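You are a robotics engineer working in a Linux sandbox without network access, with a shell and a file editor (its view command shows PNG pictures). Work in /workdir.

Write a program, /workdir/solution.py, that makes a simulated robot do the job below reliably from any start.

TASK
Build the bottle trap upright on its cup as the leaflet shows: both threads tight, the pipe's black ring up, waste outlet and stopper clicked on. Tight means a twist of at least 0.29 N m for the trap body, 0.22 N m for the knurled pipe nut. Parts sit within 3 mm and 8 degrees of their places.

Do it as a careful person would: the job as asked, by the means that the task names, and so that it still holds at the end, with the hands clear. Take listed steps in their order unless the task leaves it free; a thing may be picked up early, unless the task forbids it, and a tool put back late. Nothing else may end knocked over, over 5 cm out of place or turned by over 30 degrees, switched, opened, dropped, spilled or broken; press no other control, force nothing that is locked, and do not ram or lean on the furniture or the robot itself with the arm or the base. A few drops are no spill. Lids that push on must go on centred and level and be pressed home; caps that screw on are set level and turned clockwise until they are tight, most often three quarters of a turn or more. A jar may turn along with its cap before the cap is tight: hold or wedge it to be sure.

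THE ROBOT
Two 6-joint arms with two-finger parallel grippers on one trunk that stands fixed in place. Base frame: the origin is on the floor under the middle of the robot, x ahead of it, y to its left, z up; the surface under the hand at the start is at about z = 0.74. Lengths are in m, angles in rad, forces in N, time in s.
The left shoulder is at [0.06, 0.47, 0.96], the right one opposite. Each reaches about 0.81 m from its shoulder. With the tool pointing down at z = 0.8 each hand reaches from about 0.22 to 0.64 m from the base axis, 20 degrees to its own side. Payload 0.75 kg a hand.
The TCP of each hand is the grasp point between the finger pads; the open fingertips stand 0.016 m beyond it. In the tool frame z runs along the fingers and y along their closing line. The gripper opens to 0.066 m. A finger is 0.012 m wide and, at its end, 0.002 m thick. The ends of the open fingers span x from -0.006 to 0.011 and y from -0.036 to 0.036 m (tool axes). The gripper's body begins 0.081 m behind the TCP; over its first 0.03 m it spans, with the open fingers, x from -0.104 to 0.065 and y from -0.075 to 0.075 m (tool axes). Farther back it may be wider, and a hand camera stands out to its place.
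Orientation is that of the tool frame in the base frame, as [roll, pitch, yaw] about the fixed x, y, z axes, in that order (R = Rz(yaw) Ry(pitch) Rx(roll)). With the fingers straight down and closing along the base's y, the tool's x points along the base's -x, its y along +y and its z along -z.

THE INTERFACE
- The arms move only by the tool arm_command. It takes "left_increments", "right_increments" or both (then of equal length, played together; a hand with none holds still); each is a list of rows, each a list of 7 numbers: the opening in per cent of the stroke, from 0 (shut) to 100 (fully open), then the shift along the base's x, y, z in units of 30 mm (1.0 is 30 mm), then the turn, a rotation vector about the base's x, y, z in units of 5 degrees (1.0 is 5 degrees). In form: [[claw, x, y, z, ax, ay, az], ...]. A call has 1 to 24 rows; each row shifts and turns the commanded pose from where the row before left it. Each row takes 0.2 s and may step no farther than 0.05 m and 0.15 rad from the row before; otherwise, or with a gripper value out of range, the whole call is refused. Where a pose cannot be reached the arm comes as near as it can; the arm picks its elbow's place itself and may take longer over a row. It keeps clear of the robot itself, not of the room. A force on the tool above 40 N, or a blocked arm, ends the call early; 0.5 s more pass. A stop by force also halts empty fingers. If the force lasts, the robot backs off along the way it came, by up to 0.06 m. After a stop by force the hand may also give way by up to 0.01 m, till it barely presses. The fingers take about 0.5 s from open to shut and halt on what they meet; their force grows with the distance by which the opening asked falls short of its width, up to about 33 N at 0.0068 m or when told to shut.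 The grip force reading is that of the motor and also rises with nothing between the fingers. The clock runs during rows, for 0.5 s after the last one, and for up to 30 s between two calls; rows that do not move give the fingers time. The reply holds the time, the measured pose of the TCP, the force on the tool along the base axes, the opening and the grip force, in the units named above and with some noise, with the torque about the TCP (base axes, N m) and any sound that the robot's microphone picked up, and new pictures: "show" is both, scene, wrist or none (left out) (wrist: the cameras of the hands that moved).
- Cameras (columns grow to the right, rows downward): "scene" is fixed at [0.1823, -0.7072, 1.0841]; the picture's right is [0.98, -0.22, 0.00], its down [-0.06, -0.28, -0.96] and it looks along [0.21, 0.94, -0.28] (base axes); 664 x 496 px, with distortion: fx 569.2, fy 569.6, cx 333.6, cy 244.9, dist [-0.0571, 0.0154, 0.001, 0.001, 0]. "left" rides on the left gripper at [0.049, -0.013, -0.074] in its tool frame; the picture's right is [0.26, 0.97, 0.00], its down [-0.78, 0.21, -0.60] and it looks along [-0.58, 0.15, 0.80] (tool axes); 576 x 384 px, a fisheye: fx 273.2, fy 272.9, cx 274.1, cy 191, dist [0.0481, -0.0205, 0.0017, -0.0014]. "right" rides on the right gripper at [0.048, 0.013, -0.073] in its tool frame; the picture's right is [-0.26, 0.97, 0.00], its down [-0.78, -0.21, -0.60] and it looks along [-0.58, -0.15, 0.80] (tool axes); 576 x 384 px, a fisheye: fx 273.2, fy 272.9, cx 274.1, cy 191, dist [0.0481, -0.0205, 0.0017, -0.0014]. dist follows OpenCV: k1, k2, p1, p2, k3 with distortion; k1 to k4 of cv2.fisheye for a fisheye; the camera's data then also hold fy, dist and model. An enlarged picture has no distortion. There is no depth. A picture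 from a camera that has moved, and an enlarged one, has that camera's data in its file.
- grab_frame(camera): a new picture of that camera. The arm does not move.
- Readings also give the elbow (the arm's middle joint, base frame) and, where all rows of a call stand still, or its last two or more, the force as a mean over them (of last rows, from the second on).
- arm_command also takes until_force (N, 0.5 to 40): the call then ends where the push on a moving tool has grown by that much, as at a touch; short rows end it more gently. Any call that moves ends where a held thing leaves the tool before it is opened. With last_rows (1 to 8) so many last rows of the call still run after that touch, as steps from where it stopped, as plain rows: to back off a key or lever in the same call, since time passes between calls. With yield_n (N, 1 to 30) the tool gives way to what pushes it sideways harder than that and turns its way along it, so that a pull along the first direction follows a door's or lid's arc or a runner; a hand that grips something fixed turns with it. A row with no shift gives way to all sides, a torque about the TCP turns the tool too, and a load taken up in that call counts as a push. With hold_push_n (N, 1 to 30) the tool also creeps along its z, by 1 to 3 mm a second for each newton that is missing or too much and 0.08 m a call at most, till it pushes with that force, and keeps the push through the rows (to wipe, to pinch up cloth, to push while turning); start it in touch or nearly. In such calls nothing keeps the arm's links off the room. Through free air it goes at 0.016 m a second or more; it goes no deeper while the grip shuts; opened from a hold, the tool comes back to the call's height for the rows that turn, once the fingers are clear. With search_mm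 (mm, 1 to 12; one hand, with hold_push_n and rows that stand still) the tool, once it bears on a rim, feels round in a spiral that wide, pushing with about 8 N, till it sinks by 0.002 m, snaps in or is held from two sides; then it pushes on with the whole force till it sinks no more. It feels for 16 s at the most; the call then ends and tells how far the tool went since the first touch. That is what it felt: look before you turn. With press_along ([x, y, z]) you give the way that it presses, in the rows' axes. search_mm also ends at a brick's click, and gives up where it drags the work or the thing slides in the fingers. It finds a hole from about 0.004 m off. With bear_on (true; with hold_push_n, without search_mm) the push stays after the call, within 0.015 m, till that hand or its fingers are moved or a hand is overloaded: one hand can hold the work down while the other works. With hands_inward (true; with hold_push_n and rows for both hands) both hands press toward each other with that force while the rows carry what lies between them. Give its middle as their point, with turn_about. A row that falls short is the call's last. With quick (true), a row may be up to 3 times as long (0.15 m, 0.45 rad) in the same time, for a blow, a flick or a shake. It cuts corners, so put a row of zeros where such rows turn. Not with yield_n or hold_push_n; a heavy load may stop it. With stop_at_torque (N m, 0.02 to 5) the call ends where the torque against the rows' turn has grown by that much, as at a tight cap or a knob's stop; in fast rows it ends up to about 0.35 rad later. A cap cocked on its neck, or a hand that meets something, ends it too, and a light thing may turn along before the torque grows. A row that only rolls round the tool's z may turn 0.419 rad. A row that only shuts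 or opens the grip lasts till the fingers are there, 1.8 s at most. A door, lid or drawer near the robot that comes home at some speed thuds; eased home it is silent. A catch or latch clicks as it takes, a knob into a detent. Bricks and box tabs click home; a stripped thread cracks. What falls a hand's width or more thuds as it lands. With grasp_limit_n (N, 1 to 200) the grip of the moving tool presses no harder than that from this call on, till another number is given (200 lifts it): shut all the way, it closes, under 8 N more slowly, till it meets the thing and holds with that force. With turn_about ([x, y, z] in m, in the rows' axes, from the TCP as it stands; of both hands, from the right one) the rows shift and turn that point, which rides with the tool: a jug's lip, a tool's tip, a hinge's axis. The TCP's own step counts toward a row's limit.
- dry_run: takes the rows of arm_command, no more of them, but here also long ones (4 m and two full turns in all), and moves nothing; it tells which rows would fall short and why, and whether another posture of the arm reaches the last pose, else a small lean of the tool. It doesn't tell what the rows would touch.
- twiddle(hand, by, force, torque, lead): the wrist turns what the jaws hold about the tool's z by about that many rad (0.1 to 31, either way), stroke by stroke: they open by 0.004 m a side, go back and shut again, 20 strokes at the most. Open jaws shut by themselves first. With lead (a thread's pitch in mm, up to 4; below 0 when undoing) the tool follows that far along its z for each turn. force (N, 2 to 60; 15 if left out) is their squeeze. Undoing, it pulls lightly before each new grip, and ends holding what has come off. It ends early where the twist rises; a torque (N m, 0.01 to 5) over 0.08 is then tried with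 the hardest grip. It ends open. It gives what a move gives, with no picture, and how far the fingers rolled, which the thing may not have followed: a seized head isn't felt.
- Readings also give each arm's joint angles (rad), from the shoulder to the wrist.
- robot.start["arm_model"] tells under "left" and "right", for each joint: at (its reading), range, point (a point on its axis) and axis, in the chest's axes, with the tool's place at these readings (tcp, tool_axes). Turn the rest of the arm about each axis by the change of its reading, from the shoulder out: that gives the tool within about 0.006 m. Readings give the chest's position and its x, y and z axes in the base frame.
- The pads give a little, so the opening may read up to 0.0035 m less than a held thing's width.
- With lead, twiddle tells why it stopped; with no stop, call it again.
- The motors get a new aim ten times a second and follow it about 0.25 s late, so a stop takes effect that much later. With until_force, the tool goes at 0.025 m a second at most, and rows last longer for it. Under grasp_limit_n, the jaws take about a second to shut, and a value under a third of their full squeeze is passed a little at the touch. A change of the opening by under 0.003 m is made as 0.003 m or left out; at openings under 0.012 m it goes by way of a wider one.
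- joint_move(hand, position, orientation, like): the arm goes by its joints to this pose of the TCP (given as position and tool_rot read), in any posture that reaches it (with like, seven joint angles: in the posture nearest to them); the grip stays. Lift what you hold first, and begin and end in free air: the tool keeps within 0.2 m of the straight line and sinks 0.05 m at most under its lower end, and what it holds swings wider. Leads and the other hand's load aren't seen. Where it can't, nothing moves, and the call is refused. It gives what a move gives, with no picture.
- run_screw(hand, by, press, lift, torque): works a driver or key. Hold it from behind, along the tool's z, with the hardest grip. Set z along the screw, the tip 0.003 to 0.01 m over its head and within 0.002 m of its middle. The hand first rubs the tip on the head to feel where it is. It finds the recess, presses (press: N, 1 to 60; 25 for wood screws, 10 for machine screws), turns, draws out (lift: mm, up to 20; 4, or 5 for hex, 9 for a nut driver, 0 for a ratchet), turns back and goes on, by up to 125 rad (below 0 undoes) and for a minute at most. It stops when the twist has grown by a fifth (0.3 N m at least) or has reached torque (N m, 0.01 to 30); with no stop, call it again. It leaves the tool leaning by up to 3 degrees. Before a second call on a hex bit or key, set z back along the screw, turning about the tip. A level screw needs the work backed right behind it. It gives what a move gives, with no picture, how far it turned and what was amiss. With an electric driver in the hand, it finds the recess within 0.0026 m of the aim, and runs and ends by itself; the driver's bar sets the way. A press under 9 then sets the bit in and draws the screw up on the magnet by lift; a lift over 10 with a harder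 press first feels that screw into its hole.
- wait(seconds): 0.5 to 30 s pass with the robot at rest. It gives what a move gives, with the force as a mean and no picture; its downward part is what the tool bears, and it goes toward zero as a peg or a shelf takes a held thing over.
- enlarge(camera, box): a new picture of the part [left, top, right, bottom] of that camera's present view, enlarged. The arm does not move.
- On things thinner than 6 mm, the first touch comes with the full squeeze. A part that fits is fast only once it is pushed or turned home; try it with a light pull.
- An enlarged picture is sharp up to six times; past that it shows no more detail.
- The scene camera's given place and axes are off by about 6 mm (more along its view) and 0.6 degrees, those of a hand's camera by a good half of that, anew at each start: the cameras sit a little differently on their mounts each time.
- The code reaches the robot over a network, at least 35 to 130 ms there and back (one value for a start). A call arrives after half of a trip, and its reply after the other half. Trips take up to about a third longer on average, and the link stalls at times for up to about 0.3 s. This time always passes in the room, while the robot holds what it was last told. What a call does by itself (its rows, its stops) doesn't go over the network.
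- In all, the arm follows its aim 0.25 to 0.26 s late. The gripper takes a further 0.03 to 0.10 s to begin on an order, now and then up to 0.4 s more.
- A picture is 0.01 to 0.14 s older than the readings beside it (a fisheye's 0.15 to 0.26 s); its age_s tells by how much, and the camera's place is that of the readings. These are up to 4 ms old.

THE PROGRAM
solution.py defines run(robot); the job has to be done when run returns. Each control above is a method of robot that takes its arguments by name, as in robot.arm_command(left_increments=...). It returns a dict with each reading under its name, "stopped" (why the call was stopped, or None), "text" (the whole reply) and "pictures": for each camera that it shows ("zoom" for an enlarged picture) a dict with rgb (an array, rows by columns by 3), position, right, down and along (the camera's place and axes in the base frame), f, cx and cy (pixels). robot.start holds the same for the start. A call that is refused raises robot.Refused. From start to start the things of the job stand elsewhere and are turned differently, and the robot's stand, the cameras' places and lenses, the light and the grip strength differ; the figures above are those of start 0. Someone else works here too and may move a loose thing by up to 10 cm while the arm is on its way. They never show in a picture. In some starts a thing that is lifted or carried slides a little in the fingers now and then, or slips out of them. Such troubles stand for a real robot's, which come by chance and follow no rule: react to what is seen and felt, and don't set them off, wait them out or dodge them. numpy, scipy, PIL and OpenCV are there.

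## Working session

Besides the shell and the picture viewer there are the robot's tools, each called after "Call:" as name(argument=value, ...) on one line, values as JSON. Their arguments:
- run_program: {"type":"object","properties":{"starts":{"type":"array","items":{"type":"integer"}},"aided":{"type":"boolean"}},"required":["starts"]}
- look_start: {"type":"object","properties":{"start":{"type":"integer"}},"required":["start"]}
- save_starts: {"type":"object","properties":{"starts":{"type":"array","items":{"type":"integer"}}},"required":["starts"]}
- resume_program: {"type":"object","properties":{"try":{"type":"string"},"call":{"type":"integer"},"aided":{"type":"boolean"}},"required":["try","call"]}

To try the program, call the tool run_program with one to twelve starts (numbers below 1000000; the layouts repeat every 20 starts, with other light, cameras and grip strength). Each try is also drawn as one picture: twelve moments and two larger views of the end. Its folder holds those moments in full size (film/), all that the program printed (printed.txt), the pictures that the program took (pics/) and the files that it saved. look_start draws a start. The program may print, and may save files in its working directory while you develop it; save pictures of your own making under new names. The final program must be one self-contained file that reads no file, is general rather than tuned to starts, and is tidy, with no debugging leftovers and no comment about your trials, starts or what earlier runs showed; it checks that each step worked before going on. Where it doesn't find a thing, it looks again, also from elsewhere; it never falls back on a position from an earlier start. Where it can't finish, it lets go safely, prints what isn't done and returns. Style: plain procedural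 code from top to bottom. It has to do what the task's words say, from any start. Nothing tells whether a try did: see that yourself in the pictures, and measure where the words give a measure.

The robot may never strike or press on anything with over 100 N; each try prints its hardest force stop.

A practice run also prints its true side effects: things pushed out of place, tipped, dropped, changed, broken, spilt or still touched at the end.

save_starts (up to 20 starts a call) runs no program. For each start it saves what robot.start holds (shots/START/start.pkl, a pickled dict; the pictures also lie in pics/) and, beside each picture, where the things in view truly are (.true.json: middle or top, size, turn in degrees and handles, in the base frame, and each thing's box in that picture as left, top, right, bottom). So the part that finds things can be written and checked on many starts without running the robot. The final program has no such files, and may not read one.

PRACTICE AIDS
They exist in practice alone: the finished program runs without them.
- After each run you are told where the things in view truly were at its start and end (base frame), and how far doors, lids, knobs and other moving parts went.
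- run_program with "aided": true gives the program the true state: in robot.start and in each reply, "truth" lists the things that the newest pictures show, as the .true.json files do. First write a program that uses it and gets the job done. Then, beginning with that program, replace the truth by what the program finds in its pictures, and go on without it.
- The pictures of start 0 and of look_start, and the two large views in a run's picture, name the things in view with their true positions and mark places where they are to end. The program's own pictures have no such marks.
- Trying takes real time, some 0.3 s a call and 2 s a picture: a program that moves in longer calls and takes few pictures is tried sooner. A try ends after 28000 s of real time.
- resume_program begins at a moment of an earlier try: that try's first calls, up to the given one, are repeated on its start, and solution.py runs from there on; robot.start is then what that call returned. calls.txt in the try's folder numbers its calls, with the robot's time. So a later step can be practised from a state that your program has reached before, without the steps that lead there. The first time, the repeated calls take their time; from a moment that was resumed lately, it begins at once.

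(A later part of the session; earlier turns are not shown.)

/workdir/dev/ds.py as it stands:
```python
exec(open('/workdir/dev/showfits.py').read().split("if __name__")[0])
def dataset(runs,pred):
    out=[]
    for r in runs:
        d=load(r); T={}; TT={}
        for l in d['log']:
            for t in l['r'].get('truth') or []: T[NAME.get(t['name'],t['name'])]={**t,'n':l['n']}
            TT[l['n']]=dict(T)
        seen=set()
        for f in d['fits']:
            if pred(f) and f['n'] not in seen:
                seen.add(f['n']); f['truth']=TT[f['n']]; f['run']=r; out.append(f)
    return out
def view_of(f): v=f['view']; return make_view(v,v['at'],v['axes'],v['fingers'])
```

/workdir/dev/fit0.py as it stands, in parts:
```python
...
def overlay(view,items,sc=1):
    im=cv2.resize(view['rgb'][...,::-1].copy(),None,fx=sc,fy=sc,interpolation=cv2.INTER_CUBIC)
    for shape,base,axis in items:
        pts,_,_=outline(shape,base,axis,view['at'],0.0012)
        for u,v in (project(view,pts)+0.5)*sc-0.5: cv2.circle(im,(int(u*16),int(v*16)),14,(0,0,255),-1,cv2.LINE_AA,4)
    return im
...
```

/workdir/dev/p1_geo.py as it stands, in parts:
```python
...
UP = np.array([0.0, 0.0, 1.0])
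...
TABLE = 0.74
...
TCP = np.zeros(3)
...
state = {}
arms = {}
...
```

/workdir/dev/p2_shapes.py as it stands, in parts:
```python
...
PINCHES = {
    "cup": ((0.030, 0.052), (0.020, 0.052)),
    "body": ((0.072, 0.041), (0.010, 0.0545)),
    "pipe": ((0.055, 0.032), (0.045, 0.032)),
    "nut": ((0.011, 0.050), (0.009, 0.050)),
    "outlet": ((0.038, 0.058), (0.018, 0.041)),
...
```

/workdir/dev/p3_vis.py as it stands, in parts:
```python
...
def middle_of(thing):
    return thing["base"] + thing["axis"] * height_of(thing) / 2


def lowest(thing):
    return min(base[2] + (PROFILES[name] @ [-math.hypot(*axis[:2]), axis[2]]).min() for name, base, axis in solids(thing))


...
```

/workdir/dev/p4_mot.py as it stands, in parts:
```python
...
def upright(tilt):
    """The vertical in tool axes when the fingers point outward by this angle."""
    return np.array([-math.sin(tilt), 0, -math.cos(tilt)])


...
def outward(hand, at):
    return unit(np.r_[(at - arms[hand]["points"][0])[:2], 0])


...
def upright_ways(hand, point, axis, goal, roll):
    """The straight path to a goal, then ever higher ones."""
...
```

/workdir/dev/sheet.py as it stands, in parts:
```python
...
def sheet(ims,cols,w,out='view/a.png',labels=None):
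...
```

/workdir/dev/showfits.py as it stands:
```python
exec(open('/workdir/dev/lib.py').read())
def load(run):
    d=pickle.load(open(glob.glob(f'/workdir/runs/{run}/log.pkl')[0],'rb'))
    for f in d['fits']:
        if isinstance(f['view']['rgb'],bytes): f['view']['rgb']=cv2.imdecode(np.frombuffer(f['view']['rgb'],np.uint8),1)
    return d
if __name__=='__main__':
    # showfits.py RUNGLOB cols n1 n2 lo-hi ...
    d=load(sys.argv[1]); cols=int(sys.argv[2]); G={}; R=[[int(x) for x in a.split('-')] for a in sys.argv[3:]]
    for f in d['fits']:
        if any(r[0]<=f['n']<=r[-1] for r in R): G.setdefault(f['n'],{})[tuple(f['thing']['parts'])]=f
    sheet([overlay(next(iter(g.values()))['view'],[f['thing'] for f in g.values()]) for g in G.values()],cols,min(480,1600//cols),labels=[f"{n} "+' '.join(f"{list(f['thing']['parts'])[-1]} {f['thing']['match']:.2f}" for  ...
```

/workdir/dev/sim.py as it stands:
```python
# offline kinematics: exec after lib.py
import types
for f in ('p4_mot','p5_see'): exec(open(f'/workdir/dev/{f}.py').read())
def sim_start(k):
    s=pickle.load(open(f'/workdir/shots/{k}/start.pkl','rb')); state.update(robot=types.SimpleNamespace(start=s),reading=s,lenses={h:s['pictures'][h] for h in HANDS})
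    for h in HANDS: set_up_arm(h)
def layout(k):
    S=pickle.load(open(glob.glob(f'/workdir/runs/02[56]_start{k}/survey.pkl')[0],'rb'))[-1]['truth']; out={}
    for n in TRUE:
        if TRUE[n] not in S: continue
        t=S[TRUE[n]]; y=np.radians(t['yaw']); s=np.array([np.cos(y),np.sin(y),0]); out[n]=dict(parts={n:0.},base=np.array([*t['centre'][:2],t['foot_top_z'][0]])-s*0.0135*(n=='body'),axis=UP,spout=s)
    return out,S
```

Call:
run_program(starts=[0,1,2,3,5,8], aided=true)

```text
start 0: the program ran to its end; ended at 225 s after 137 calls; force stops 0; side effects: bt body is still touched; picture: runs/033_start0/film.png
truly, at the start (base frame, m): trap cup middle [0.449, 0.11, 0.77], turned -66.0 degrees; cup seal middle [0.343, 0.283, 0.755], turned -103.0 degrees; inlet pipe middle [0.486, -0.089, 0.795], turned -78.0 degrees; pipe washer middle [0.409, 0.35, 0.756], turned -103.0 degrees; hair sieve middle [0.403, -0.108, 0.762], turned -78.0 degrees; trap body middle [0.51, 0.297, 0.783], turned -103.0 degrees; knurled pipe nut middle [0.32, -0.126, 0.755], turned -78.0 degrees; waste outlet middle [0.46, -0.182, 0.765], turned -78.0 degrees; mushroom stopper middle [0.368, -0.203, 0.755], turned -78.0 degrees; brown waste tray middle [0.407, -0.148, 0.745], turned -78.0 degrees; brown trap tray middle [0.434, 0.303, 0.746], turned -103.0 degrees; bottle trap leaflet middle [0.741, 0.095, 0.873], turned -85.0 degrees
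truly, at the end (base frame, m): trap cup middle [0.326, 0.074, 0.77], turned -80.0 degrees; cup seal middle [0.343, 0.283, 0.755], turned -103.0 degrees; inlet pipe middle [0.298, 0.003, 0.756], turned -72.0 degrees; pipe washer middle [0.409, 0.35, 0.756], turned -103.0 degrees; hair sieve middle [0.437, 0.015, 0.757], turned -101.0 degrees; trap body middle [0.51, 0.297, 0.805], turned -103.0 degrees; knurled pipe nut middle [0.318, -0.129, 0.755], turned -78.0 degrees; waste outlet middle [0.46, -0.182, 0.765], turned -78.0 degrees; mushroom stopper middle [0.368, -0.203, 0.755], turned -78.0 degrees; brown trap tray middle [0.434, 0.303, 0.746], turned -103.0 degrees; brown waste tray middle [0.407, -0.148, 0.745], turned -78.0 degrees; bottle trap leaflet middle [0.741, 0.095, 0.873], turned -85.0 degrees
failed pipe
failed outlet
CRASH RuntimeError('the right arm cannot reach its goal')
real 275

start 1: the program ran to its end; ended at 248 s after 116 calls; force stops 0; side effects: bt plug is still touched; picture: runs/033_start1/film.png
truly, at the start (base frame, m): trap cup middle [0.39, 0.247, 0.77], turned -69.0 degrees; cup seal middle [0.297, 0.415, 0.755], turned -95.0 degrees; inlet pipe middle [0.453, 0.041, 0.795], turned -95.0 degrees; pipe washer middle [0.354, 0.491, 0.756], turned -95.0 degrees; hair sieve middle [0.368, 0.048, 0.762], turned -95.0 degrees; trap body middle [0.461, 0.452, 0.783], turned -95.0 degrees; knurled pipe nut middle [0.284, 0.056, 0.755], turned -95.0 degrees; waste outlet middle [0.401, -0.04, 0.765], turned -95.0 degrees; mushroom stopper middle [0.306, -0.031, 0.755], turned -95.0 degrees; brown waste tray middle [0.36, 0.009, 0.745], turned -95.0 degrees; brown trap tray middle [0.385, 0.448, 0.746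], turned -95.0 degrees; bottle trap leaflet middle [0.681, 0.163, 0.873], turned -91.0 degrees
truly, at the end (base frame, m): trap cup middle [0.36, 0.19, 0.77], turned -69.0 degrees; cup seal middle [0.297, 0.415, 0.755], turned -95.0 degrees; inlet pipe middle [0.453, 0.041, 0.795], turned -95.0 degrees; pipe washer middle [0.354, 0.491, 0.756], turned -95.0 degrees; hair sieve middle [0.368, 0.048, 0.762], turned -95.0 degrees; trap body middle [0.422, 0.282, 0.778], turned -172.0 degrees; knurled pipe nut middle [0.284, 0.056, 0.755], turned -95.0 degrees; waste outlet middle [0.401, -0.04, 0.765], turned -95.0 degrees; mushroom stopper middle [0.309, -0.033, 0.78], turned -95.0 degrees; brown waste tray middle [0.36, 0.009, 0.745], turned -95.0 degrees; brown trap tray middle [0.385, 0.448, 0.746], turned -95.0 degrees; bottle trap leaflet middle [0.681, 0.163, 0.873], turned -91.0 degrees
CRASH RuntimeError('the right arm cannot reach its goal')
real 372

start 2: the program ran to its end; ended at 990 s after 288 calls; force stops 0; side effects: bt plug is still touched; picture: runs/033_start2/film.png
truly, at the start (base frame, m): trap cup middle [0.438, 0.161, 0.77], turned -81.0 degrees; cup seal middle [0.318, 0.302, 0.755], turned -85.0 degrees; inlet pipe middle [0.51, -0.047, 0.795], turned -91.0 degrees; pipe washer middle [0.361, 0.386, 0.756], turned -85.0 degrees; hair sieve middle [0.425, -0.046, 0.762], turned -91.0 degrees; trap body middle [0.473, 0.366, 0.783], turned -85.0 degrees; knurled pipe nut middle [0.34, -0.045, 0.755], turned -91.0 degrees; waste outlet middle [0.464, -0.131, 0.765], turned -91.0 degrees; mushroom stopper middle [0.369, -0.13, 0.755], turned -91.0 degrees; brown waste tray middle [0.419, -0.086, 0.745],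 turned -91.0 degrees; brown trap tray middle [0.399, 0.349, 0.746], turned -85.0 degrees; bottle trap leaflet middle [0.703, 0.066, 0.873], turned -81.0 degrees
truly, at the end (base frame, m): trap cup middle [0.324, 0.073, 0.77], turned -98.0 degrees; cup seal middle [0.318, 0.307, 0.755], turned -91.0 degrees; inlet pipe middle [0.51, -0.047, 0.795], turned -91.0 degrees; pipe washer middle [0.361, 0.386, 0.756], turned -85.0 degrees; hair sieve middle [0.425, -0.046, 0.762], turned -91.0 degrees; trap body middle [0.363, 0.249, 0.771], turned 160.0 degrees; knurled pipe nut middle [0.34, -0.045, 0.755], turned -91.0 degrees; waste outlet middle [0.464, -0.131, 0.765], turned -91.0 degrees; mushroom stopper middle [0.368, -0.131, 0.779], turned -91.0 degrees; brown waste tray middle [0.419, -0.086, 0.745], turned -91.0 degrees; brown trap tray middle [0.399, 0.349, 0.746], turned -85.0 degrees; bottle trap leaflet middle [0.703, 0.066, 0.873], turned -81.0 degrees
failed body
CRASH RuntimeError('the right arm cannot reach its goal')
real 1561

start 3: the program ran to its end; ended at 624 s after 282 calls; force stops 0; side effects: bt nut on the floor; picture: runs/033_start3/film.png
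truly, at the start (base frame, m): trap cup middle [0.379, 0.116, 0.77], turned -109.0 degrees; cup seal middle [0.289, 0.32, 0.755], turned -95.0 degrees; inlet pipe middle [0.465, -0.056, 0.795], turned -90.0 degrees; pipe washer middle [0.347, 0.395, 0.756], turned -95.0 degrees; hair sieve middle [0.38, -0.056, 0.762], turned -90.0 degrees; trap body middle [0.453, 0.356, 0.783], turned -95.0 degrees; knurled pipe nut middle [0.295, -0.056, 0.755], turned -90.0 degrees; waste outlet middle [0.419, -0.141, 0.765], turned -90.0 degrees; mushroom stopper middle [0.324, -0.141, 0.755], turned -90.0 degrees; brown waste tray middle [0.375, -0.096, 0.745], turned -90.0 degrees; brown trap tray middle [0.378, 0.352, 0.746], turned -95.0 degrees; bottle trap leaflet middle [0.655, 0.131, 0.873], turned -94.0 degrees
truly, at the end (base frame, m): trap cup middle [0.328, 0.1, 0.77], turned -115.0 degrees; cup seal middle [0.289, 0.32, 0.755], turned -95.0 degrees; inlet pipe middle [0.414, 0.031, 0.79], turned -121.0 degrees; pipe washer middle [0.347, 0.395, 0.756], turned -95.0 degrees; hair sieve middle [0.38, -0.056, 0.762], turned -90.0 degrees; trap body middle [0.453, 0.356, 0.783], turned -95.0 degrees; waste outlet middle [0.326, -0.153, 0.765], turned -55.0 degrees; mushroom stopper middle [0.227, 0.027, 0.75], turned -13.0 degrees; brown trap tray middle [0.378, 0.352, 0.746], turned -95.0 degrees; brown waste tray middle [0.375, -0.096, 0.745], turned -90.0 degrees; bottle trap leaflet middle [0.655, 0.131, 0.873], turned -94.0 degrees
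failed nut
real 853

start 5: the program ran to its end; ended at 999 s after 410 calls; force stops 0; side effects: none; picture: runs/033_start5/film.png
truly, at the start (base frame, m): trap cup middle [0.413, 0.019, 0.77], turned -123.0 degrees; cup seal middle [0.282, 0.209, 0.755], turned -88.0 degrees; inlet pipe middle [0.456, -0.145, 0.795], turned -87.0 degrees; pipe washer middle [0.329, 0.291, 0.756], turned -88.0 degrees; hair sieve middle [0.371, -0.148, 0.762], turned -87.0 degrees; trap body middle [0.44, 0.265, 0.783], turned -88.0 degrees; knurled pipe nut middle [0.287, -0.152, 0.755], turned -87.0 degrees; waste outlet middle [0.415, -0.232, 0.765], turned -87.0 degrees; mushroom stopper middle [0.32, -0.236, 0.755], turned -87.0 degrees; brown trap tray middle [0.365, 0.252, 0.746], turned -88.0 degrees; brown waste tray middle [0.368, -0.189, 0.745], turned -87.0 degrees; bottle trap leaflet middle [0.648, -0.014, 0.873], turned -92.0 degrees
truly, at the end (base frame, m): trap cup middle [0.32, 0.075, 0.77], turned -118.0 degrees; cup seal middle [0.282, 0.209, 0.755], turned -88.0 degrees; inlet pipe middle [0.492, -0.108, 0.765], turned -1.0 degrees; pipe washer middle [0.329, 0.291, 0.756], turned -88.0 degrees; hair sieve middle [0.369, -0.148, 0.762], turned -90.0 degrees; trap body middle [0.44, 0.265, 0.783], turned -88.0 degrees; knurled pipe nut middle [0.318, -0.208, 0.755], turned -71.0 degrees; waste outlet middle [0.406, -0.238, 0.765], turned -28.0 degrees; mushroom stopper middle [0.325, -0.08, 0.751], turned -167.0 degrees; brown waste tray middle [0.368, -0.189, 0.745], turned -87.0 degrees; brown trap tray middle [0.365, 0.252, 0.746], turned -88.0 degrees
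real 1362

start 8: the program ran to its end; ended at 201 s after 111 calls; force stops 0; side effects: bt waste is still touched; picture: runs/033_start8/film.png
truly, at the start (base frame, m): trap cup middle [0.449, 0.159, 0.77], turned -89.0 degrees; cup seal middle [0.311, 0.366, 0.755], turned -95.0 degrees; inlet pipe middle [0.508, 0.012, 0.795], turned -77.0 degrees; pipe washer middle [0.367, 0.441, 0.756], turned -95.0 degrees; hair sieve middle [0.425, -0.007, 0.762], turned -77.0 degrees; trap body middle [0.474, 0.403, 0.783], turned -95.0 degrees; knurled pipe nut middle [0.342, -0.025, 0.755], turned -77.0 degrees; waste outlet middle [0.483, -0.081, 0.765], turned -77.0 degrees; mushroom stopper middle [0.39, -0.102, 0.755], turned -77.0 degrees; brown waste tray middle [0.429, -0.047, 0.745], turned -77.0 degrees; brown trap tray middle [0.399, 0.399, 0.746], turned -95.0 degrees; bottle trap leaflet middle [0.731, 0.2, 0.873], turned -85.0 degrees
truly, at the end (base frame, m): trap cup middle [0.323, 0.074, 0.77], turned -107.0 degrees; cup seal middle [0.311, 0.366, 0.755], turned -95.0 degrees; inlet pipe middle [0.463, 0.013, 0.764], turned 11.0 degrees; pipe washer middle [0.367, 0.441, 0.756], turned -95.0 degrees; hair sieve middle [0.425, -0.007, 0.762], turned -77.0 degrees; trap body middle [0.474, 0.403, 0.783], turned -95.0 degrees; knurled pipe nut middle [0.335, -0.004, 0.755], turned 158.0 degrees; waste outlet middle [0.482, -0.082, 0.789], turned -77.0 degrees; mushroom stopper middle [0.39, -0.102, 0.755], turned -77.0 degrees; brown waste tray middle [0.429, -0.047, 0.745], turned -77.0 degrees; brown trap tray middle [0.399, 0.399, 0.746], turned -95.0 degrees; bottle trap leaflet middle [0.731, 0.2, 0.873], turned -85.0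 degrees
failed pipe
CRASH RuntimeError('the right arm cannot reach its goal')
real 269
```

```bash
cd /workdir; cat > dev/sumdrop.py <<'E'
import sys,glob,re
for run in sorted(glob.glob(f'/workdir/runs/{sys.argv[1]}')):
    print('==',run.split('/')[-1]); last=None
    for l in open(run+'/trace.txt').read().split('\n'):
        b=l[5:].strip()
        if re.match(r'DROP|FOUND|STANDS|FAILED|EXC|STOP|< best_pinch|TEXT',b):
            b=re.sub(r'\s+',' ',b).replace('RuntimeError','')[:130]
            if b.startswith('< best_pinch'): b=b[:20]
            if b!=last: print(l[:4],b)
            last=b
E
python3 dev/sumdrop.py '033*'; tail -22 runs/033_start8/trace.txt | head -16 | cut -c1-150
```

```text
== 033_start0
  66 DROP sieve 0.0 [351.4 -23.1 840. ]
  79 FOUND sieve [430.2 12.8 737.6] [0. 0. 1.] [sieve [437. 15. 740.] yaw -101.0 tilt 0 @79]
  79 STANDS sieve [sieve [437. 15. 740.] yaw -101.0 tilt 0 @79]
  88 DROP pipe 0.0 [387.4 -52.6 840. ]
  97 TEXT ['right hand out of reach, approached as far as the arm can: row 2 (row 2: joint 4 at its end (1 is at the shoulder); short b
  98 EXC ('the right arm cannot reach its goal')
 113 FAILED pipe the right arm cannot reach its goal
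 113 EXC ('the right arm cannot reach its goal')
 127 EXC LookupError(('the right arm cannot reach its goal'))
 127 FAILED outlet the right arm cannot reach its goal
 137 DROP body 0.0 [446.7 191.5 855.8]
 137 EXC ('the right arm cannot reach its goal')
== 033_start1
  68 DROP body 0.0 [446. 303.9 857.4]
  81 FOUND body [340.5 343.7 770.7] [-0.6 -0.8 -0. ] [body [312.2 315.1 728. ] yaw 139.0 tilt 93 @81]
  81 < best_pinch (left, 
 104 STANDS body [body [435.4 283.9 740. ] yaw -172.0 tilt 0 @104]
 115 DROP stopper 130.0 [360. 43.8 840. ]
 116 EXC ('the right arm cannot reach its goal')
== 033_start2
  65 DROP body 130.0 [415.1 289.5 840.8]
  85 FOUND body [148.2 220.8 770.1] [ 1. -0. 0.] [body [375.7 244.4 727. ] yaw 160.0 tilt 77 @85]
  85 < best_pinch (left, 
  92 EXC ('the body is not between the fingers')
  95 FOUND body [153.7 213.8 777.3] [ 1. 0. -0.] [body [375.7 244.4 727. ] yaw 160.0 tilt 77 @95]
  95 < best_pinch (left, 
 277 EXC LookupError('the body could not be stood up')
 277 FAILED body the body could not be stood up
 287 DROP stopper 130.0 [389.1 55.5 842.3]
 288 EXC ('the right arm cannot reach its goal')
== 033_start3
  66 DROP stopper 50.0 [318.2 19.8 840. ]
  79 FOUND stopper [ 461.8 -193.8 721.9] [-0. 1. 0.] [stopper [227. 27. 740.] yaw -13.0 tilt 180 @79]
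  79 < best_pinch (right,
 100 STANDS stopper [stopper [227. 27. 740.] yaw -13.0 tilt 180 @100]
 109 DROP nut 50.0 [311.5 -12.2 840. ]
 113 TEXT ['heard: thud, thud, thud']
 133 FOUND nut [463.3 -32.1 768.7] [ 0.6 -0.8 -0. ] [nut [ 796. -960. 0.] yaw -36.0 tilt 180 @133]
 133 < best_pinch (left, 
 150 < best_pinch (right,
 204 EXC LookupError('the nut lies where no hand can take it')
 204 FAILED nut the nut lies where no hand can take it
 217 DROP pipe 0.0 [417.2 37.2 840. ]
 227 FOUND pipe [412.1 36.8 738.5] [0. 0. 1.] [pipe [414. 31. 740.] yaw -121.0 tilt 0 @227]
 227 STANDS pipe [pipe [414. 31. 740.] yaw -121.0 tilt 0 @227]
 236 DROP outlet 50.0 [ 392.2 -125.5 840. ]
 255 FOUND outlet [ 434.4 -137.7 762.3] [ 1. -0.2 0.2] [outlet [ 455. -143. 726.] yaw -114.0 tilt 77 @255]
 255 < best_pinch (right,
 281 STANDS outlet [outlet [ 326. -153. 745.] yaw -55.0 tilt 0 @281]
== 033_start5
  45 < best_pinch (left, 
  92 DROP stopper 50.0 [340.4 -85.5 840. ]
 106 FOUND stopper [325.2 -81.5 742. ] [-0. 0.1 1. ] [stopper [325. -80. 738.] yaw -167.0 tilt 6 @106]
 106 STANDS stopper [stopper [325. -80. 738.] yaw -167.0 tilt 6 @106]
 117 DROP outlet 0.0 [396.7 5.6 840. ]
 167 FOUND outlet [ 411.3 -238.1 769.3] [ 0. -1. 0.2] [outlet [ 415. -100. 743.] yaw 36.0 tilt 168 @167]
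 167 < best_pinch (right,
 272 STANDS outlet [outlet [ 406. -238. 745.] yaw -28.0 tilt 0 @272]
 285 DROP pipe 130.0 [417.9 -2.6 865.1]
 289 TEXT ['heard: thud']
 313 FOUND pipe [387.1 115.2 757.1] [ 0.2 -1. 0. ] [pipe [400. 67. 734.] yaw -166.0 tilt 90 @313]
 313 < best_pinch (right,
 337 STANDS pipe [pipe [495. -41. 740.] yaw -20.0 tilt 0 @337]
 347 DROP nut 50.0 [354.1 10.1 840. ]
 359 FOUND nut [470.6 -11.9 762.1] [-0. 0. -1.] [nut [360. 10. 798.] yaw 34.0 tilt 42 @349]
 359 < best_pinch (right,
 409 STANDS nut [nut [ 318. -208. 745.] yaw -71.0 tilt 0 @409]
== 033_start8
  67 DROP nut 50.0 [340.1 -21.7 840. ]
  80 FOUND nut [332. -5.6 741.4] [0. 0. 1.] [nut [335. -4. 745.] yaw 158.0 tilt 0 @80]
  80 STANDS nut [nut [335. -4. 745.] yaw 158.0 tilt 0 @80]
  89 DROP pipe 50.0 [457. 43.8 840. ]
 102 FOUND pipe [452.4 60.1 765.8] [ 0.1 -1. -0.1] [pipe [463. 13. 740.] yaw 11.0 tilt 93 @102]
 102 EXC LookupError('the pipe lies where no hand can take it')
 102 FAILED pipe the pipe lies where no hand can take it
 111 DROP outlet 50.0 [409.6 -55.8 840. ]
 111 EXC ('the right arm cannot reach its goal')
  File "solution.py", line 1794, in run
    try: (main if 'main' in globals() else _run)(robot)
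         ~~~~~~~~~~~~~~~~~~~~~~~~~~~~~~~~~~~~~~~^^^^^^^
  File "solution.py", line 1822, in main
    try: drop(name,rng); achieve(regain,name)
         ~~~~^^^^^^^^^^
  File "solution.py", line 1766, in g
    try: r=f(*a,**k)
           ~^^^^^^^^
  File "solution.py", line 1809, in drop
    log('DROP',name,np.degrees(want),at*1e3); park(other(hand)); swing(hand,q)
                                                                 ~~~~~^^^^^^^^
  File "solution.py", line 1766, in g
    try: r=f(*a,**k)
           ~^^^^^^^^
  File "solution.py", line 801, in swing
```

```bash
cd /workdir; cat > dev/x14.py <<'E'
exec(open('/workdir/dev/ds.py').read())
# best fit per picture after drops: true or false, match, lowest point
out=[]; ims=[]; labs=[]
for r in sorted(glob.glob(f'/workdir/runs/{sys.argv[1]}')):
    d=load(r.split('/')[-1]); T={}; TT={}
    for l in d['log']:
        for t in l['r'].get('truth') or []: T[NAME.get(t['name'],t['name'])]={**t,'n':l['n']}
        TT[l['n']]=dict(T)
    G={}
    for f in d['fits']:
        if len(f['a'])==3 and f['a'][0]==0.005 and f['a'][1]==0.012 or (f['guess']['axis'][2]<0.9 and len(f['a'])==3): G.setdefault(f['n'],[]).append(f)
    for n,fs in G.items():
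        f=max(fs,key=lambda f:f['thing']['match']); t=f['thing']; name=next(iter(t['parts'])); tr=TT[n][name]
        e=np.linalg.norm(middle_of(t)[:2]-tr['centre'][:2]); tilt=np.degrees(np.arccos(np.clip(t['axis'][2],-1,1))); ok=e<0.025 and tr['n']>=n-1
        out.append((name,ok,t['match'],tilt,tr['tilt'],(lowest(t)-TABLE)*1e3,t['count'],r[-1],n,len(fs)))
        if t['match']>0.5 and (len(fs)>1): ims.append(overlay(f['view'],[t])); labs.append(f"{r[-1]}:{n} {name} {t['match']:.2f} {'T' if ok else 'F'}")
for name in PINCHES:
    print(name,'TRUE ',' '.join(f"{o[2]:.2f}/{o[3]:.0f}:{o[4]}/{o[5]:.0f}" for o in out if o[0]==name and o[1]))
    print(name,'FALSE',' '.join(f"{o[2]:.2f}/{o[3]:.0f}/{o[5]:.0f}/n{o[6]}" for o in sorted(out,key=lambda o:-o[2]) if o[0]==name and not o[1] and o[2]>0.5)[:400])
print(len(ims)); k=max(1,len(ims)//30); sheet(ims[::k][:30],6,266,labels=labs[::k][:30])
E
python3 dev/x14.py '033*'
```

```text
cup TRUE  0.85/0:0/-1
cup FALSE 
body TRUE  0.80/92:93/3 0.75/92:93/-0 0.75/92:93/-0 0.79/0:0/1
body FALSE 0.61/88/-15/n321 0.58/89/-39/n301 0.58/88/12/n745 0.57/89/3/n438 0.57/93/6/n472 0.57/92/-5/n593 0.57/92/-27/n625 0.56/91/10/n596 0.55/92/1/n737 0.53/93/-30/n494 0.52/149/15/n678 0.51/150/11/n699 0.51/150/12/n683
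pipe TRUE  0.84/0:0/-2 0.82/90:90/1 0.90/90:90/-0 0.88/90:90/-0 0.73/0:0/-3 0.87/93:93/4
pipe FALSE 
nut TRUE  0.59/90:90/12 0.77/90:90/5 0.73/90:90/5 0.74/0:0/7 0.80/0:0/1
nut FALSE 0.79/90/15/n448 0.78/91/3/n224 0.75/91/5/n448 0.70/180/1/n483 0.66/89/12/n480 0.64/180/1/n444 0.59/180/2/n504 0.58/91/3/n403
outlet TRUE  0.77/77:77/2 0.89/77:77/7 0.90/77:77/6 0.91/0:0/5 0.37/175:168/6 0.43/175:168/4 0.49/176:168/-2 0.39/173:168/5 0.59/172:168/1 0.74/169:168/5 0.73/169:168/5 0.81/77:77/6 0.85/77:77/5 0.86/77:77/5 0.86/0:0/6
outlet FALSE 0.57/78/6/n617 0.56/77/9/n569 0.52/79/-40/n625 0.50/81/6/n462
sieve TRUE  0.84/1:0/-3
sieve FALSE 
stopper TRUE  0.80/0:180/-4 0.89/6:6/1
stopper FALSE 0.61/90/-84/n260 0.61/89/-45/n288 0.56/89/-47/n288
30
```

View /workdir/view/a.png

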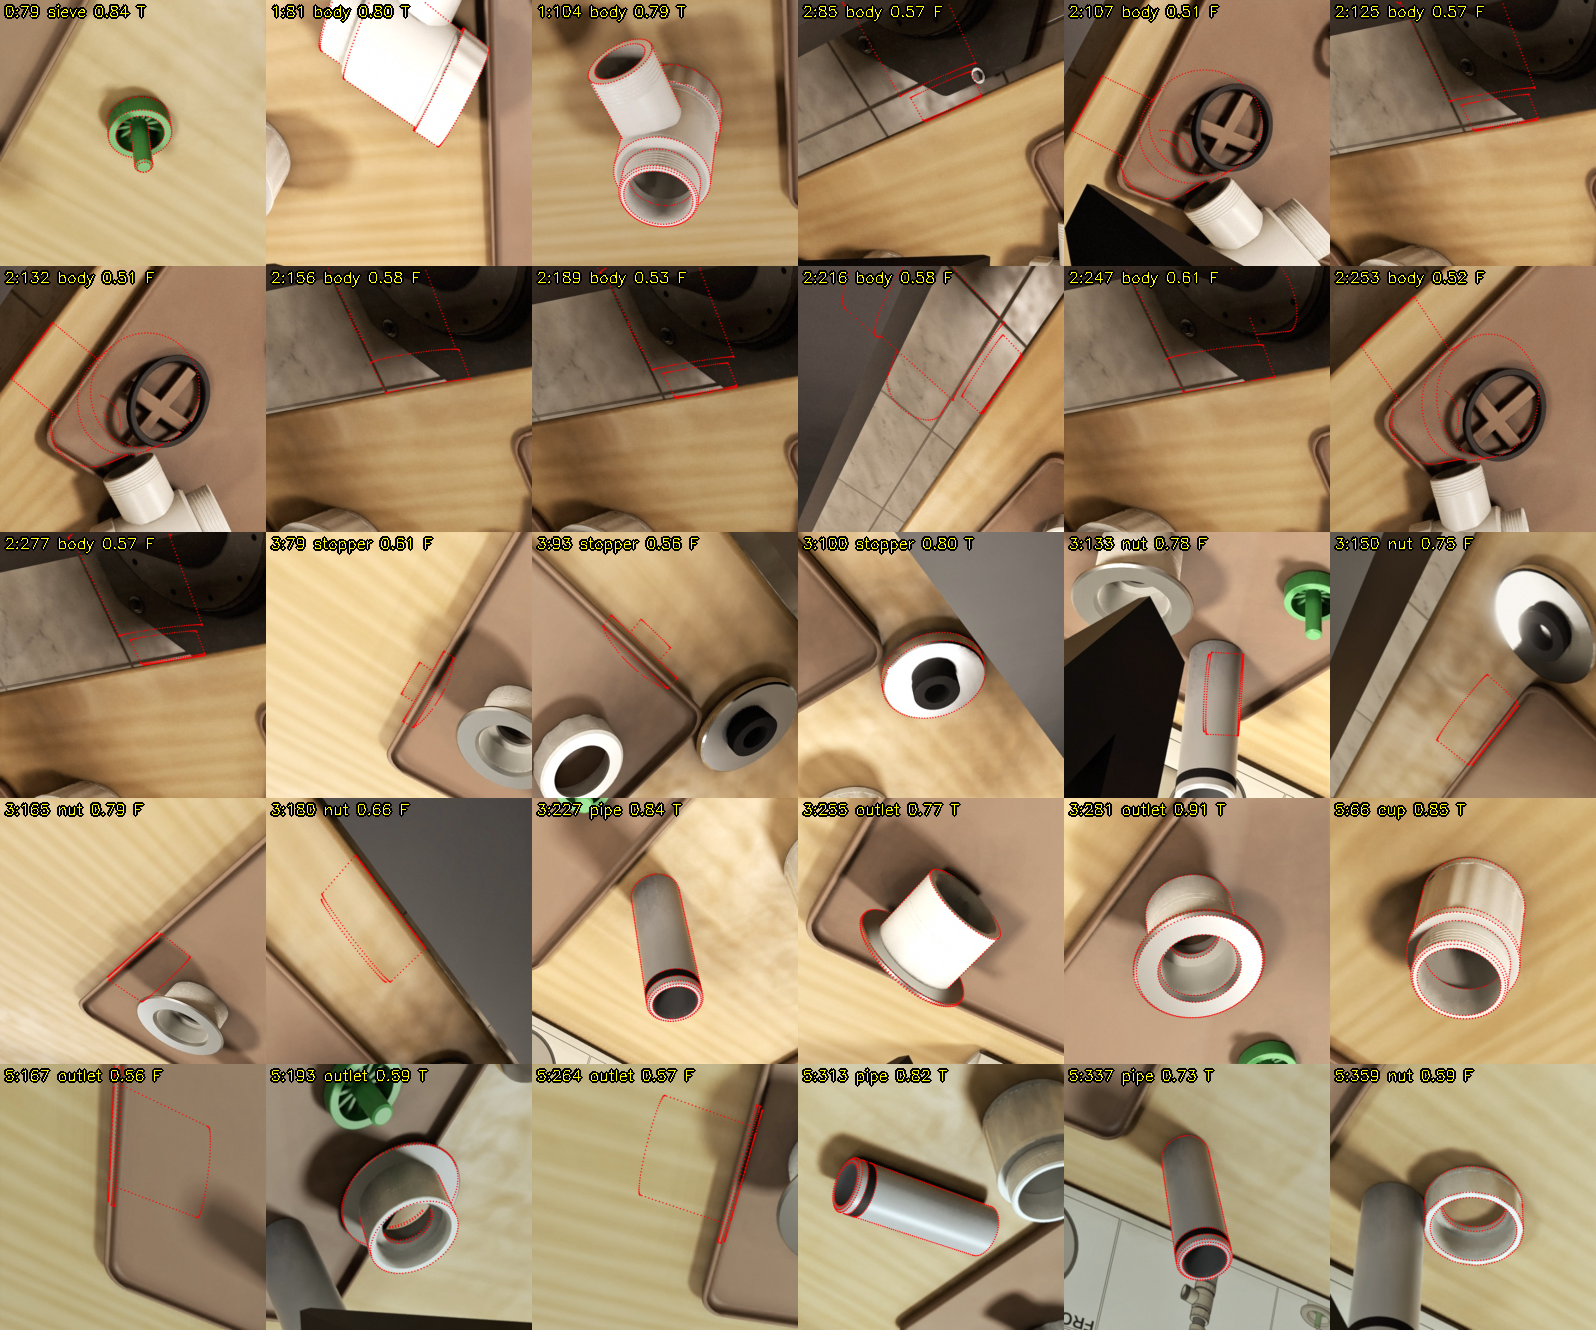

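```bash
cd /workdir; cat > /tmp/t3.py <<'E'
exec(open('/workdir/dev/ds.py').read())
ims=[];labs=[]
for run,n in (('033_start3',100),('033_start5',193),('033_start5',195),('033_start5',197),('033_start5',359),('033_start5',361),('033_start5',363),('033_start5',364)):
    d=load(run); fs=[f for f in d['fits'] if f['n']==n]
    if not fs: continue
    print(run,n,[(round(np.degrees(np.arccos(np.clip(f['guess']['axis'][2],-1,1)))),round(f['thing']['match'],2),f['thing']['count']) for f in fs])
    fs=[f for f in fs if f['guess']['axis'][2]<-0.9]
    if not fs: continue
    f=fs[0]; ims.append(overlay(f['view'],[f['thing']],2,True)); labs.append(f"{n} {f['thing']['match']:.2f}")
sheet(ims,3,500,labels=labs)
E
python3 /tmp/t3.py; awk '$1>=190 && $1<=200 || $1>=359 && $1<=367' runs/033_start5/trace.txt | grep -c fit;  awk '$1>=88 && $1<=99' runs/033_start0/trace.txt | cut -c1-220
```

```text
033_start3 100 [(180, np.float64(0.73), 264), (0, np.float64(0.8), 265), (90, np.float64(0.42), 265), (90, np.float64(0.51), 265), (90, np.float64(0.7), 265), (90, np.float64(0.52), 265)]
033_start5 193 [(180, np.float64(0.59), 542), (77, np.float64(0.41), 784), (77, np.float64(0.33), 540)]
033_start5 359 [(180, np.float64(0.59), 504), (0, np.float64(0.5), 593), (90, np.float64(0.37), 186), (90, np.float64(0.44), 518), (90, np.float64(0.45), 504), (90, np.float64(0.38), 500)]
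033_start5 364 [(180, np.float64(0.64), 444)]
16
  88     fit pipe base [482.4 -87.9 763.9] moved [0.  0.1 0. ] axis [0.8 0.2] m 0.85 [pipe [485. -91. 763.] yaw -77.0 tilt 1 @88]
  88   DROP pipe 0.0 [387.4 -52.6 840. ]
  88   > park(left) t=143.8 real=215
  88   > swing(right, array) t=143.8 real=215
  89     right -> [389.9 -53.5 840.7] rows 15 err [ 2.4 -0.9  0.7] q [ 54.  31. 119.  22. -34.  -6.] F [2.5, 2.1, -3.3]
  90   grip 0.066 right tcp=[390.7 -53.3 842.3] lag=[-3. 17.  3.  2.  1.  2.] F=[0.5, -1.3, 0.0] M=[0.04, -0.15, 0.02] gap=0.066 grip=0.1
  91   CHECKPOINT dropped_pipe 91
  91 > regain(pipe) t=151.9 real=222
  91   > recover() t=151.9 real=222
  92     grip 0.066 left tcp=[ 299.4  299.1 1021.8] lag=[0. 9. 7. 1. 3. 2.] F=[-0.8, 0.8, -1.9] M=[-0.04, -0.14, 0.01] gap=0.066 grip=0.2
  93     grip 0.066 right tcp=[391.1 -52.6 843.8] lag=[-4. 17.  2. -1.  3. -0.] F=[0.4, -0.2, 1.1] M=[-0.1, 0.13, -0.01] gap=0.066 grip=0.0
  94     right -> [356.8 -82.6 865.5] rows 5 err [-1.5  1.2  0.5] q [ 56.  23. 129.  24. -38.  -6.] F [3.1, 3.3, -4.1]
  94     > find_again(right, {pipe}) t=156.9 real=225
  97       TEXT ['right hand out of reach, approached as far as the arm can: row 2 (row 2: joint 4 at its end (1 is at the shoulder); short by 0.018 m and 0.122 rad)']
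  98       EXC RuntimeError('the right arm cannot reach its goal') 
  98     EXC RuntimeError('the right arm cannot reach its goal') 
  98   EXC RuntimeError('the right arm cannot reach its goal') 
  98 > recover() t=164.8 real=229
  99   grip 0.066 left tcp=[ 299.6  298.8 1022.9] lag=[0. 9. 7. 1. 3. 2.] F=[-1.0, 1.5, -1.5] M=[-0.08, -0.06, 0.06] gap=0.066 grip=0.1
```

View /workdir/view/a.png

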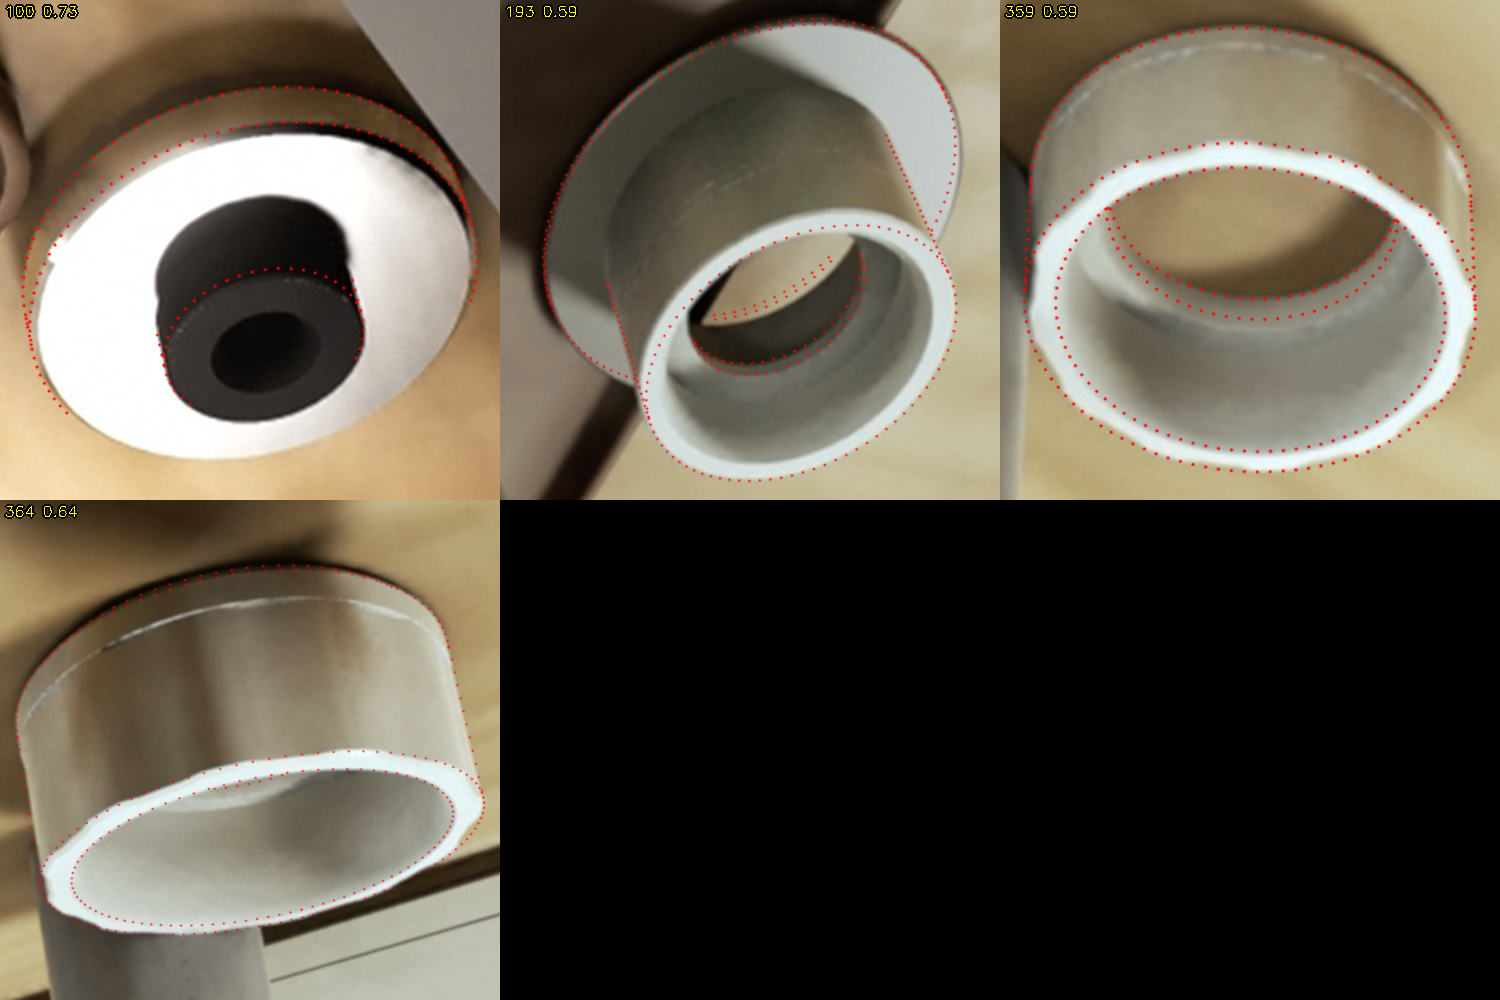

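```bash
cd /workdir; cat > /tmp/t4.py <<'E'
exec(open('/workdir/dev/ds.py').read()); exec(open('/workdir/dev/sim.py').read())
d=load('033_start0'); sim_start(0)
for l in d['log'][93:104]:
    r=l['r']; print(l['n'],l['name'],len(l['kw'].get('right_increments',[])),r.get('right_position'),np.degrees(r.get('right_joint angles',0)).round(),np.degrees(l['cmd']['right']).round())
arms['right'].update(offset=d['arms']['right']['offset'],shift=d['arms']['right']['shift']); state['reading']=d['log'][94]['r']
spot=np.array([0.387,-0.05,TABLE]); hand='right'; back=0.17
for k,p in enumerate(upright_ways(hand,TCP,upright(math.atan((back + 0.065) / 0.34) - 0.27), spot - outward(hand, spot) * back + UP * 0.28,0.0)):
    if k<2: print(np.degrees(p)[:,3:].round().T)
for run in ('033_start1','033_start3','033_start5'):
  for m in load(run)['moves']:
    if np.abs(m['now']-m['path'][-1]).max()>0.1: print(run,m['n'],np.degrees(m['begin']).round(),np.degrees(m['path'][-1]).round(),np.degrees(m['now']).round())
E
python3 /tmp/t4.py
```

```text
94 arm_command 6 [0.3709, -0.0955, 0.8621] [ 56.  23.   0. 129.  24. -38.  -6.] [ 54.  30. 119.  22. -35.  -6.]
95 joint_move 0 [0.3708, -0.0959, 0.8617] [ 56.  23.   0. 129.  24. -37.  -6.] [ 56.  21. 130.  24. -38.  -6.]
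96 arm_command 24 [0.3326, -0.1274, 0.9419] [ 54.  15.   0.  93. 175. -67.  -1.] [ 56.  22. 129.  24. -38.  -6.]
97 arm_command 8 [0.3261, -0.1346, 0.9574] [ 54.  16.   0.  89. 175. -76.   2.] [ 54.  14.  92. 175. -68.  -0.]
98 joint_move 0 [0.3262, -0.1346, 0.9574] [ 54.  16.   0.  89. 175. -76.   2.] [  49.   18.   75.  183. -105.    5.]
99 arm_command 0 [0.3261, -0.1347, 0.9573] [ 54.  16.   0.  89. 175. -76.   2.] [ 54.  15.  89. 175. -76.   2.]
100 arm_command 5 [0.3259, -0.1352, 0.9566] [ 54.  16.   0.  89. 175. -76.   2.] [ 54.  15.  89. 175. -76.   2.]
101 arm_command 6 [0.3201, -0.1302, 1.0037] [ 55.  14.   0.  82. 175. -85.   2.] [ 54.  15.  89. 175. -76.   2.]
102 arm_command 0 [0.3201, -0.1298, 1.0043] [ 55.  14.   0.  82. 175. -85.   2.] [ 55.  13.  81. 176. -85.   2.]
103 arm_command 5 [0.32, -0.1301, 1.0046] [ 55.  14.   0.  82. 175. -85.   2.] [ 55.  13.  81. 176. -85.   2.]
104 arm_command 0 [0.32, -0.1301, 1.0047] [ 55.  14.   0.  82. 175. -85.   2.] [ 55.  13.  81. 175. -85.   2.]
[[  24.   26.   36.  112.  149.  162.  170.  174.  177.  179.  181.  182.  183.  183.  183.]
 [ -37.  -36.  -33.  -34.  -42.  -50.  -58.  -67.  -75.  -82.  -89.  -95.  -99. -102. -103.]
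 [  -6.   -6.   -5.   -5.   -4.   -3.   -2.   -0.    1.    2.    3.    4.    4.    5.    5.]]
[[ 24.  23.  22.  20.  18.  17.  16.  15.  14.  14.  14.  12.  10.   8.   7.   6.   5.   5.   4.   4.   4.   3.   3.   3.   3.   3.]
 [-37. -36. -34. -30. -25. -19. -14. -10.  -7.  -6.  -5.  -2.   3.   9.  16.  23.  30.  37.  44.  49.  54.  58.  60.  61.  61.  61.]
 [ -6.  -6.  -6.  -6.  -6.  -6.  -6.  -6.  -6.  -6.  -6.  -5.  -5.  -4.  -3.  -2.  -0.   1.   2.   3.   4.   4.   5.   5.   5.   5.]]
```

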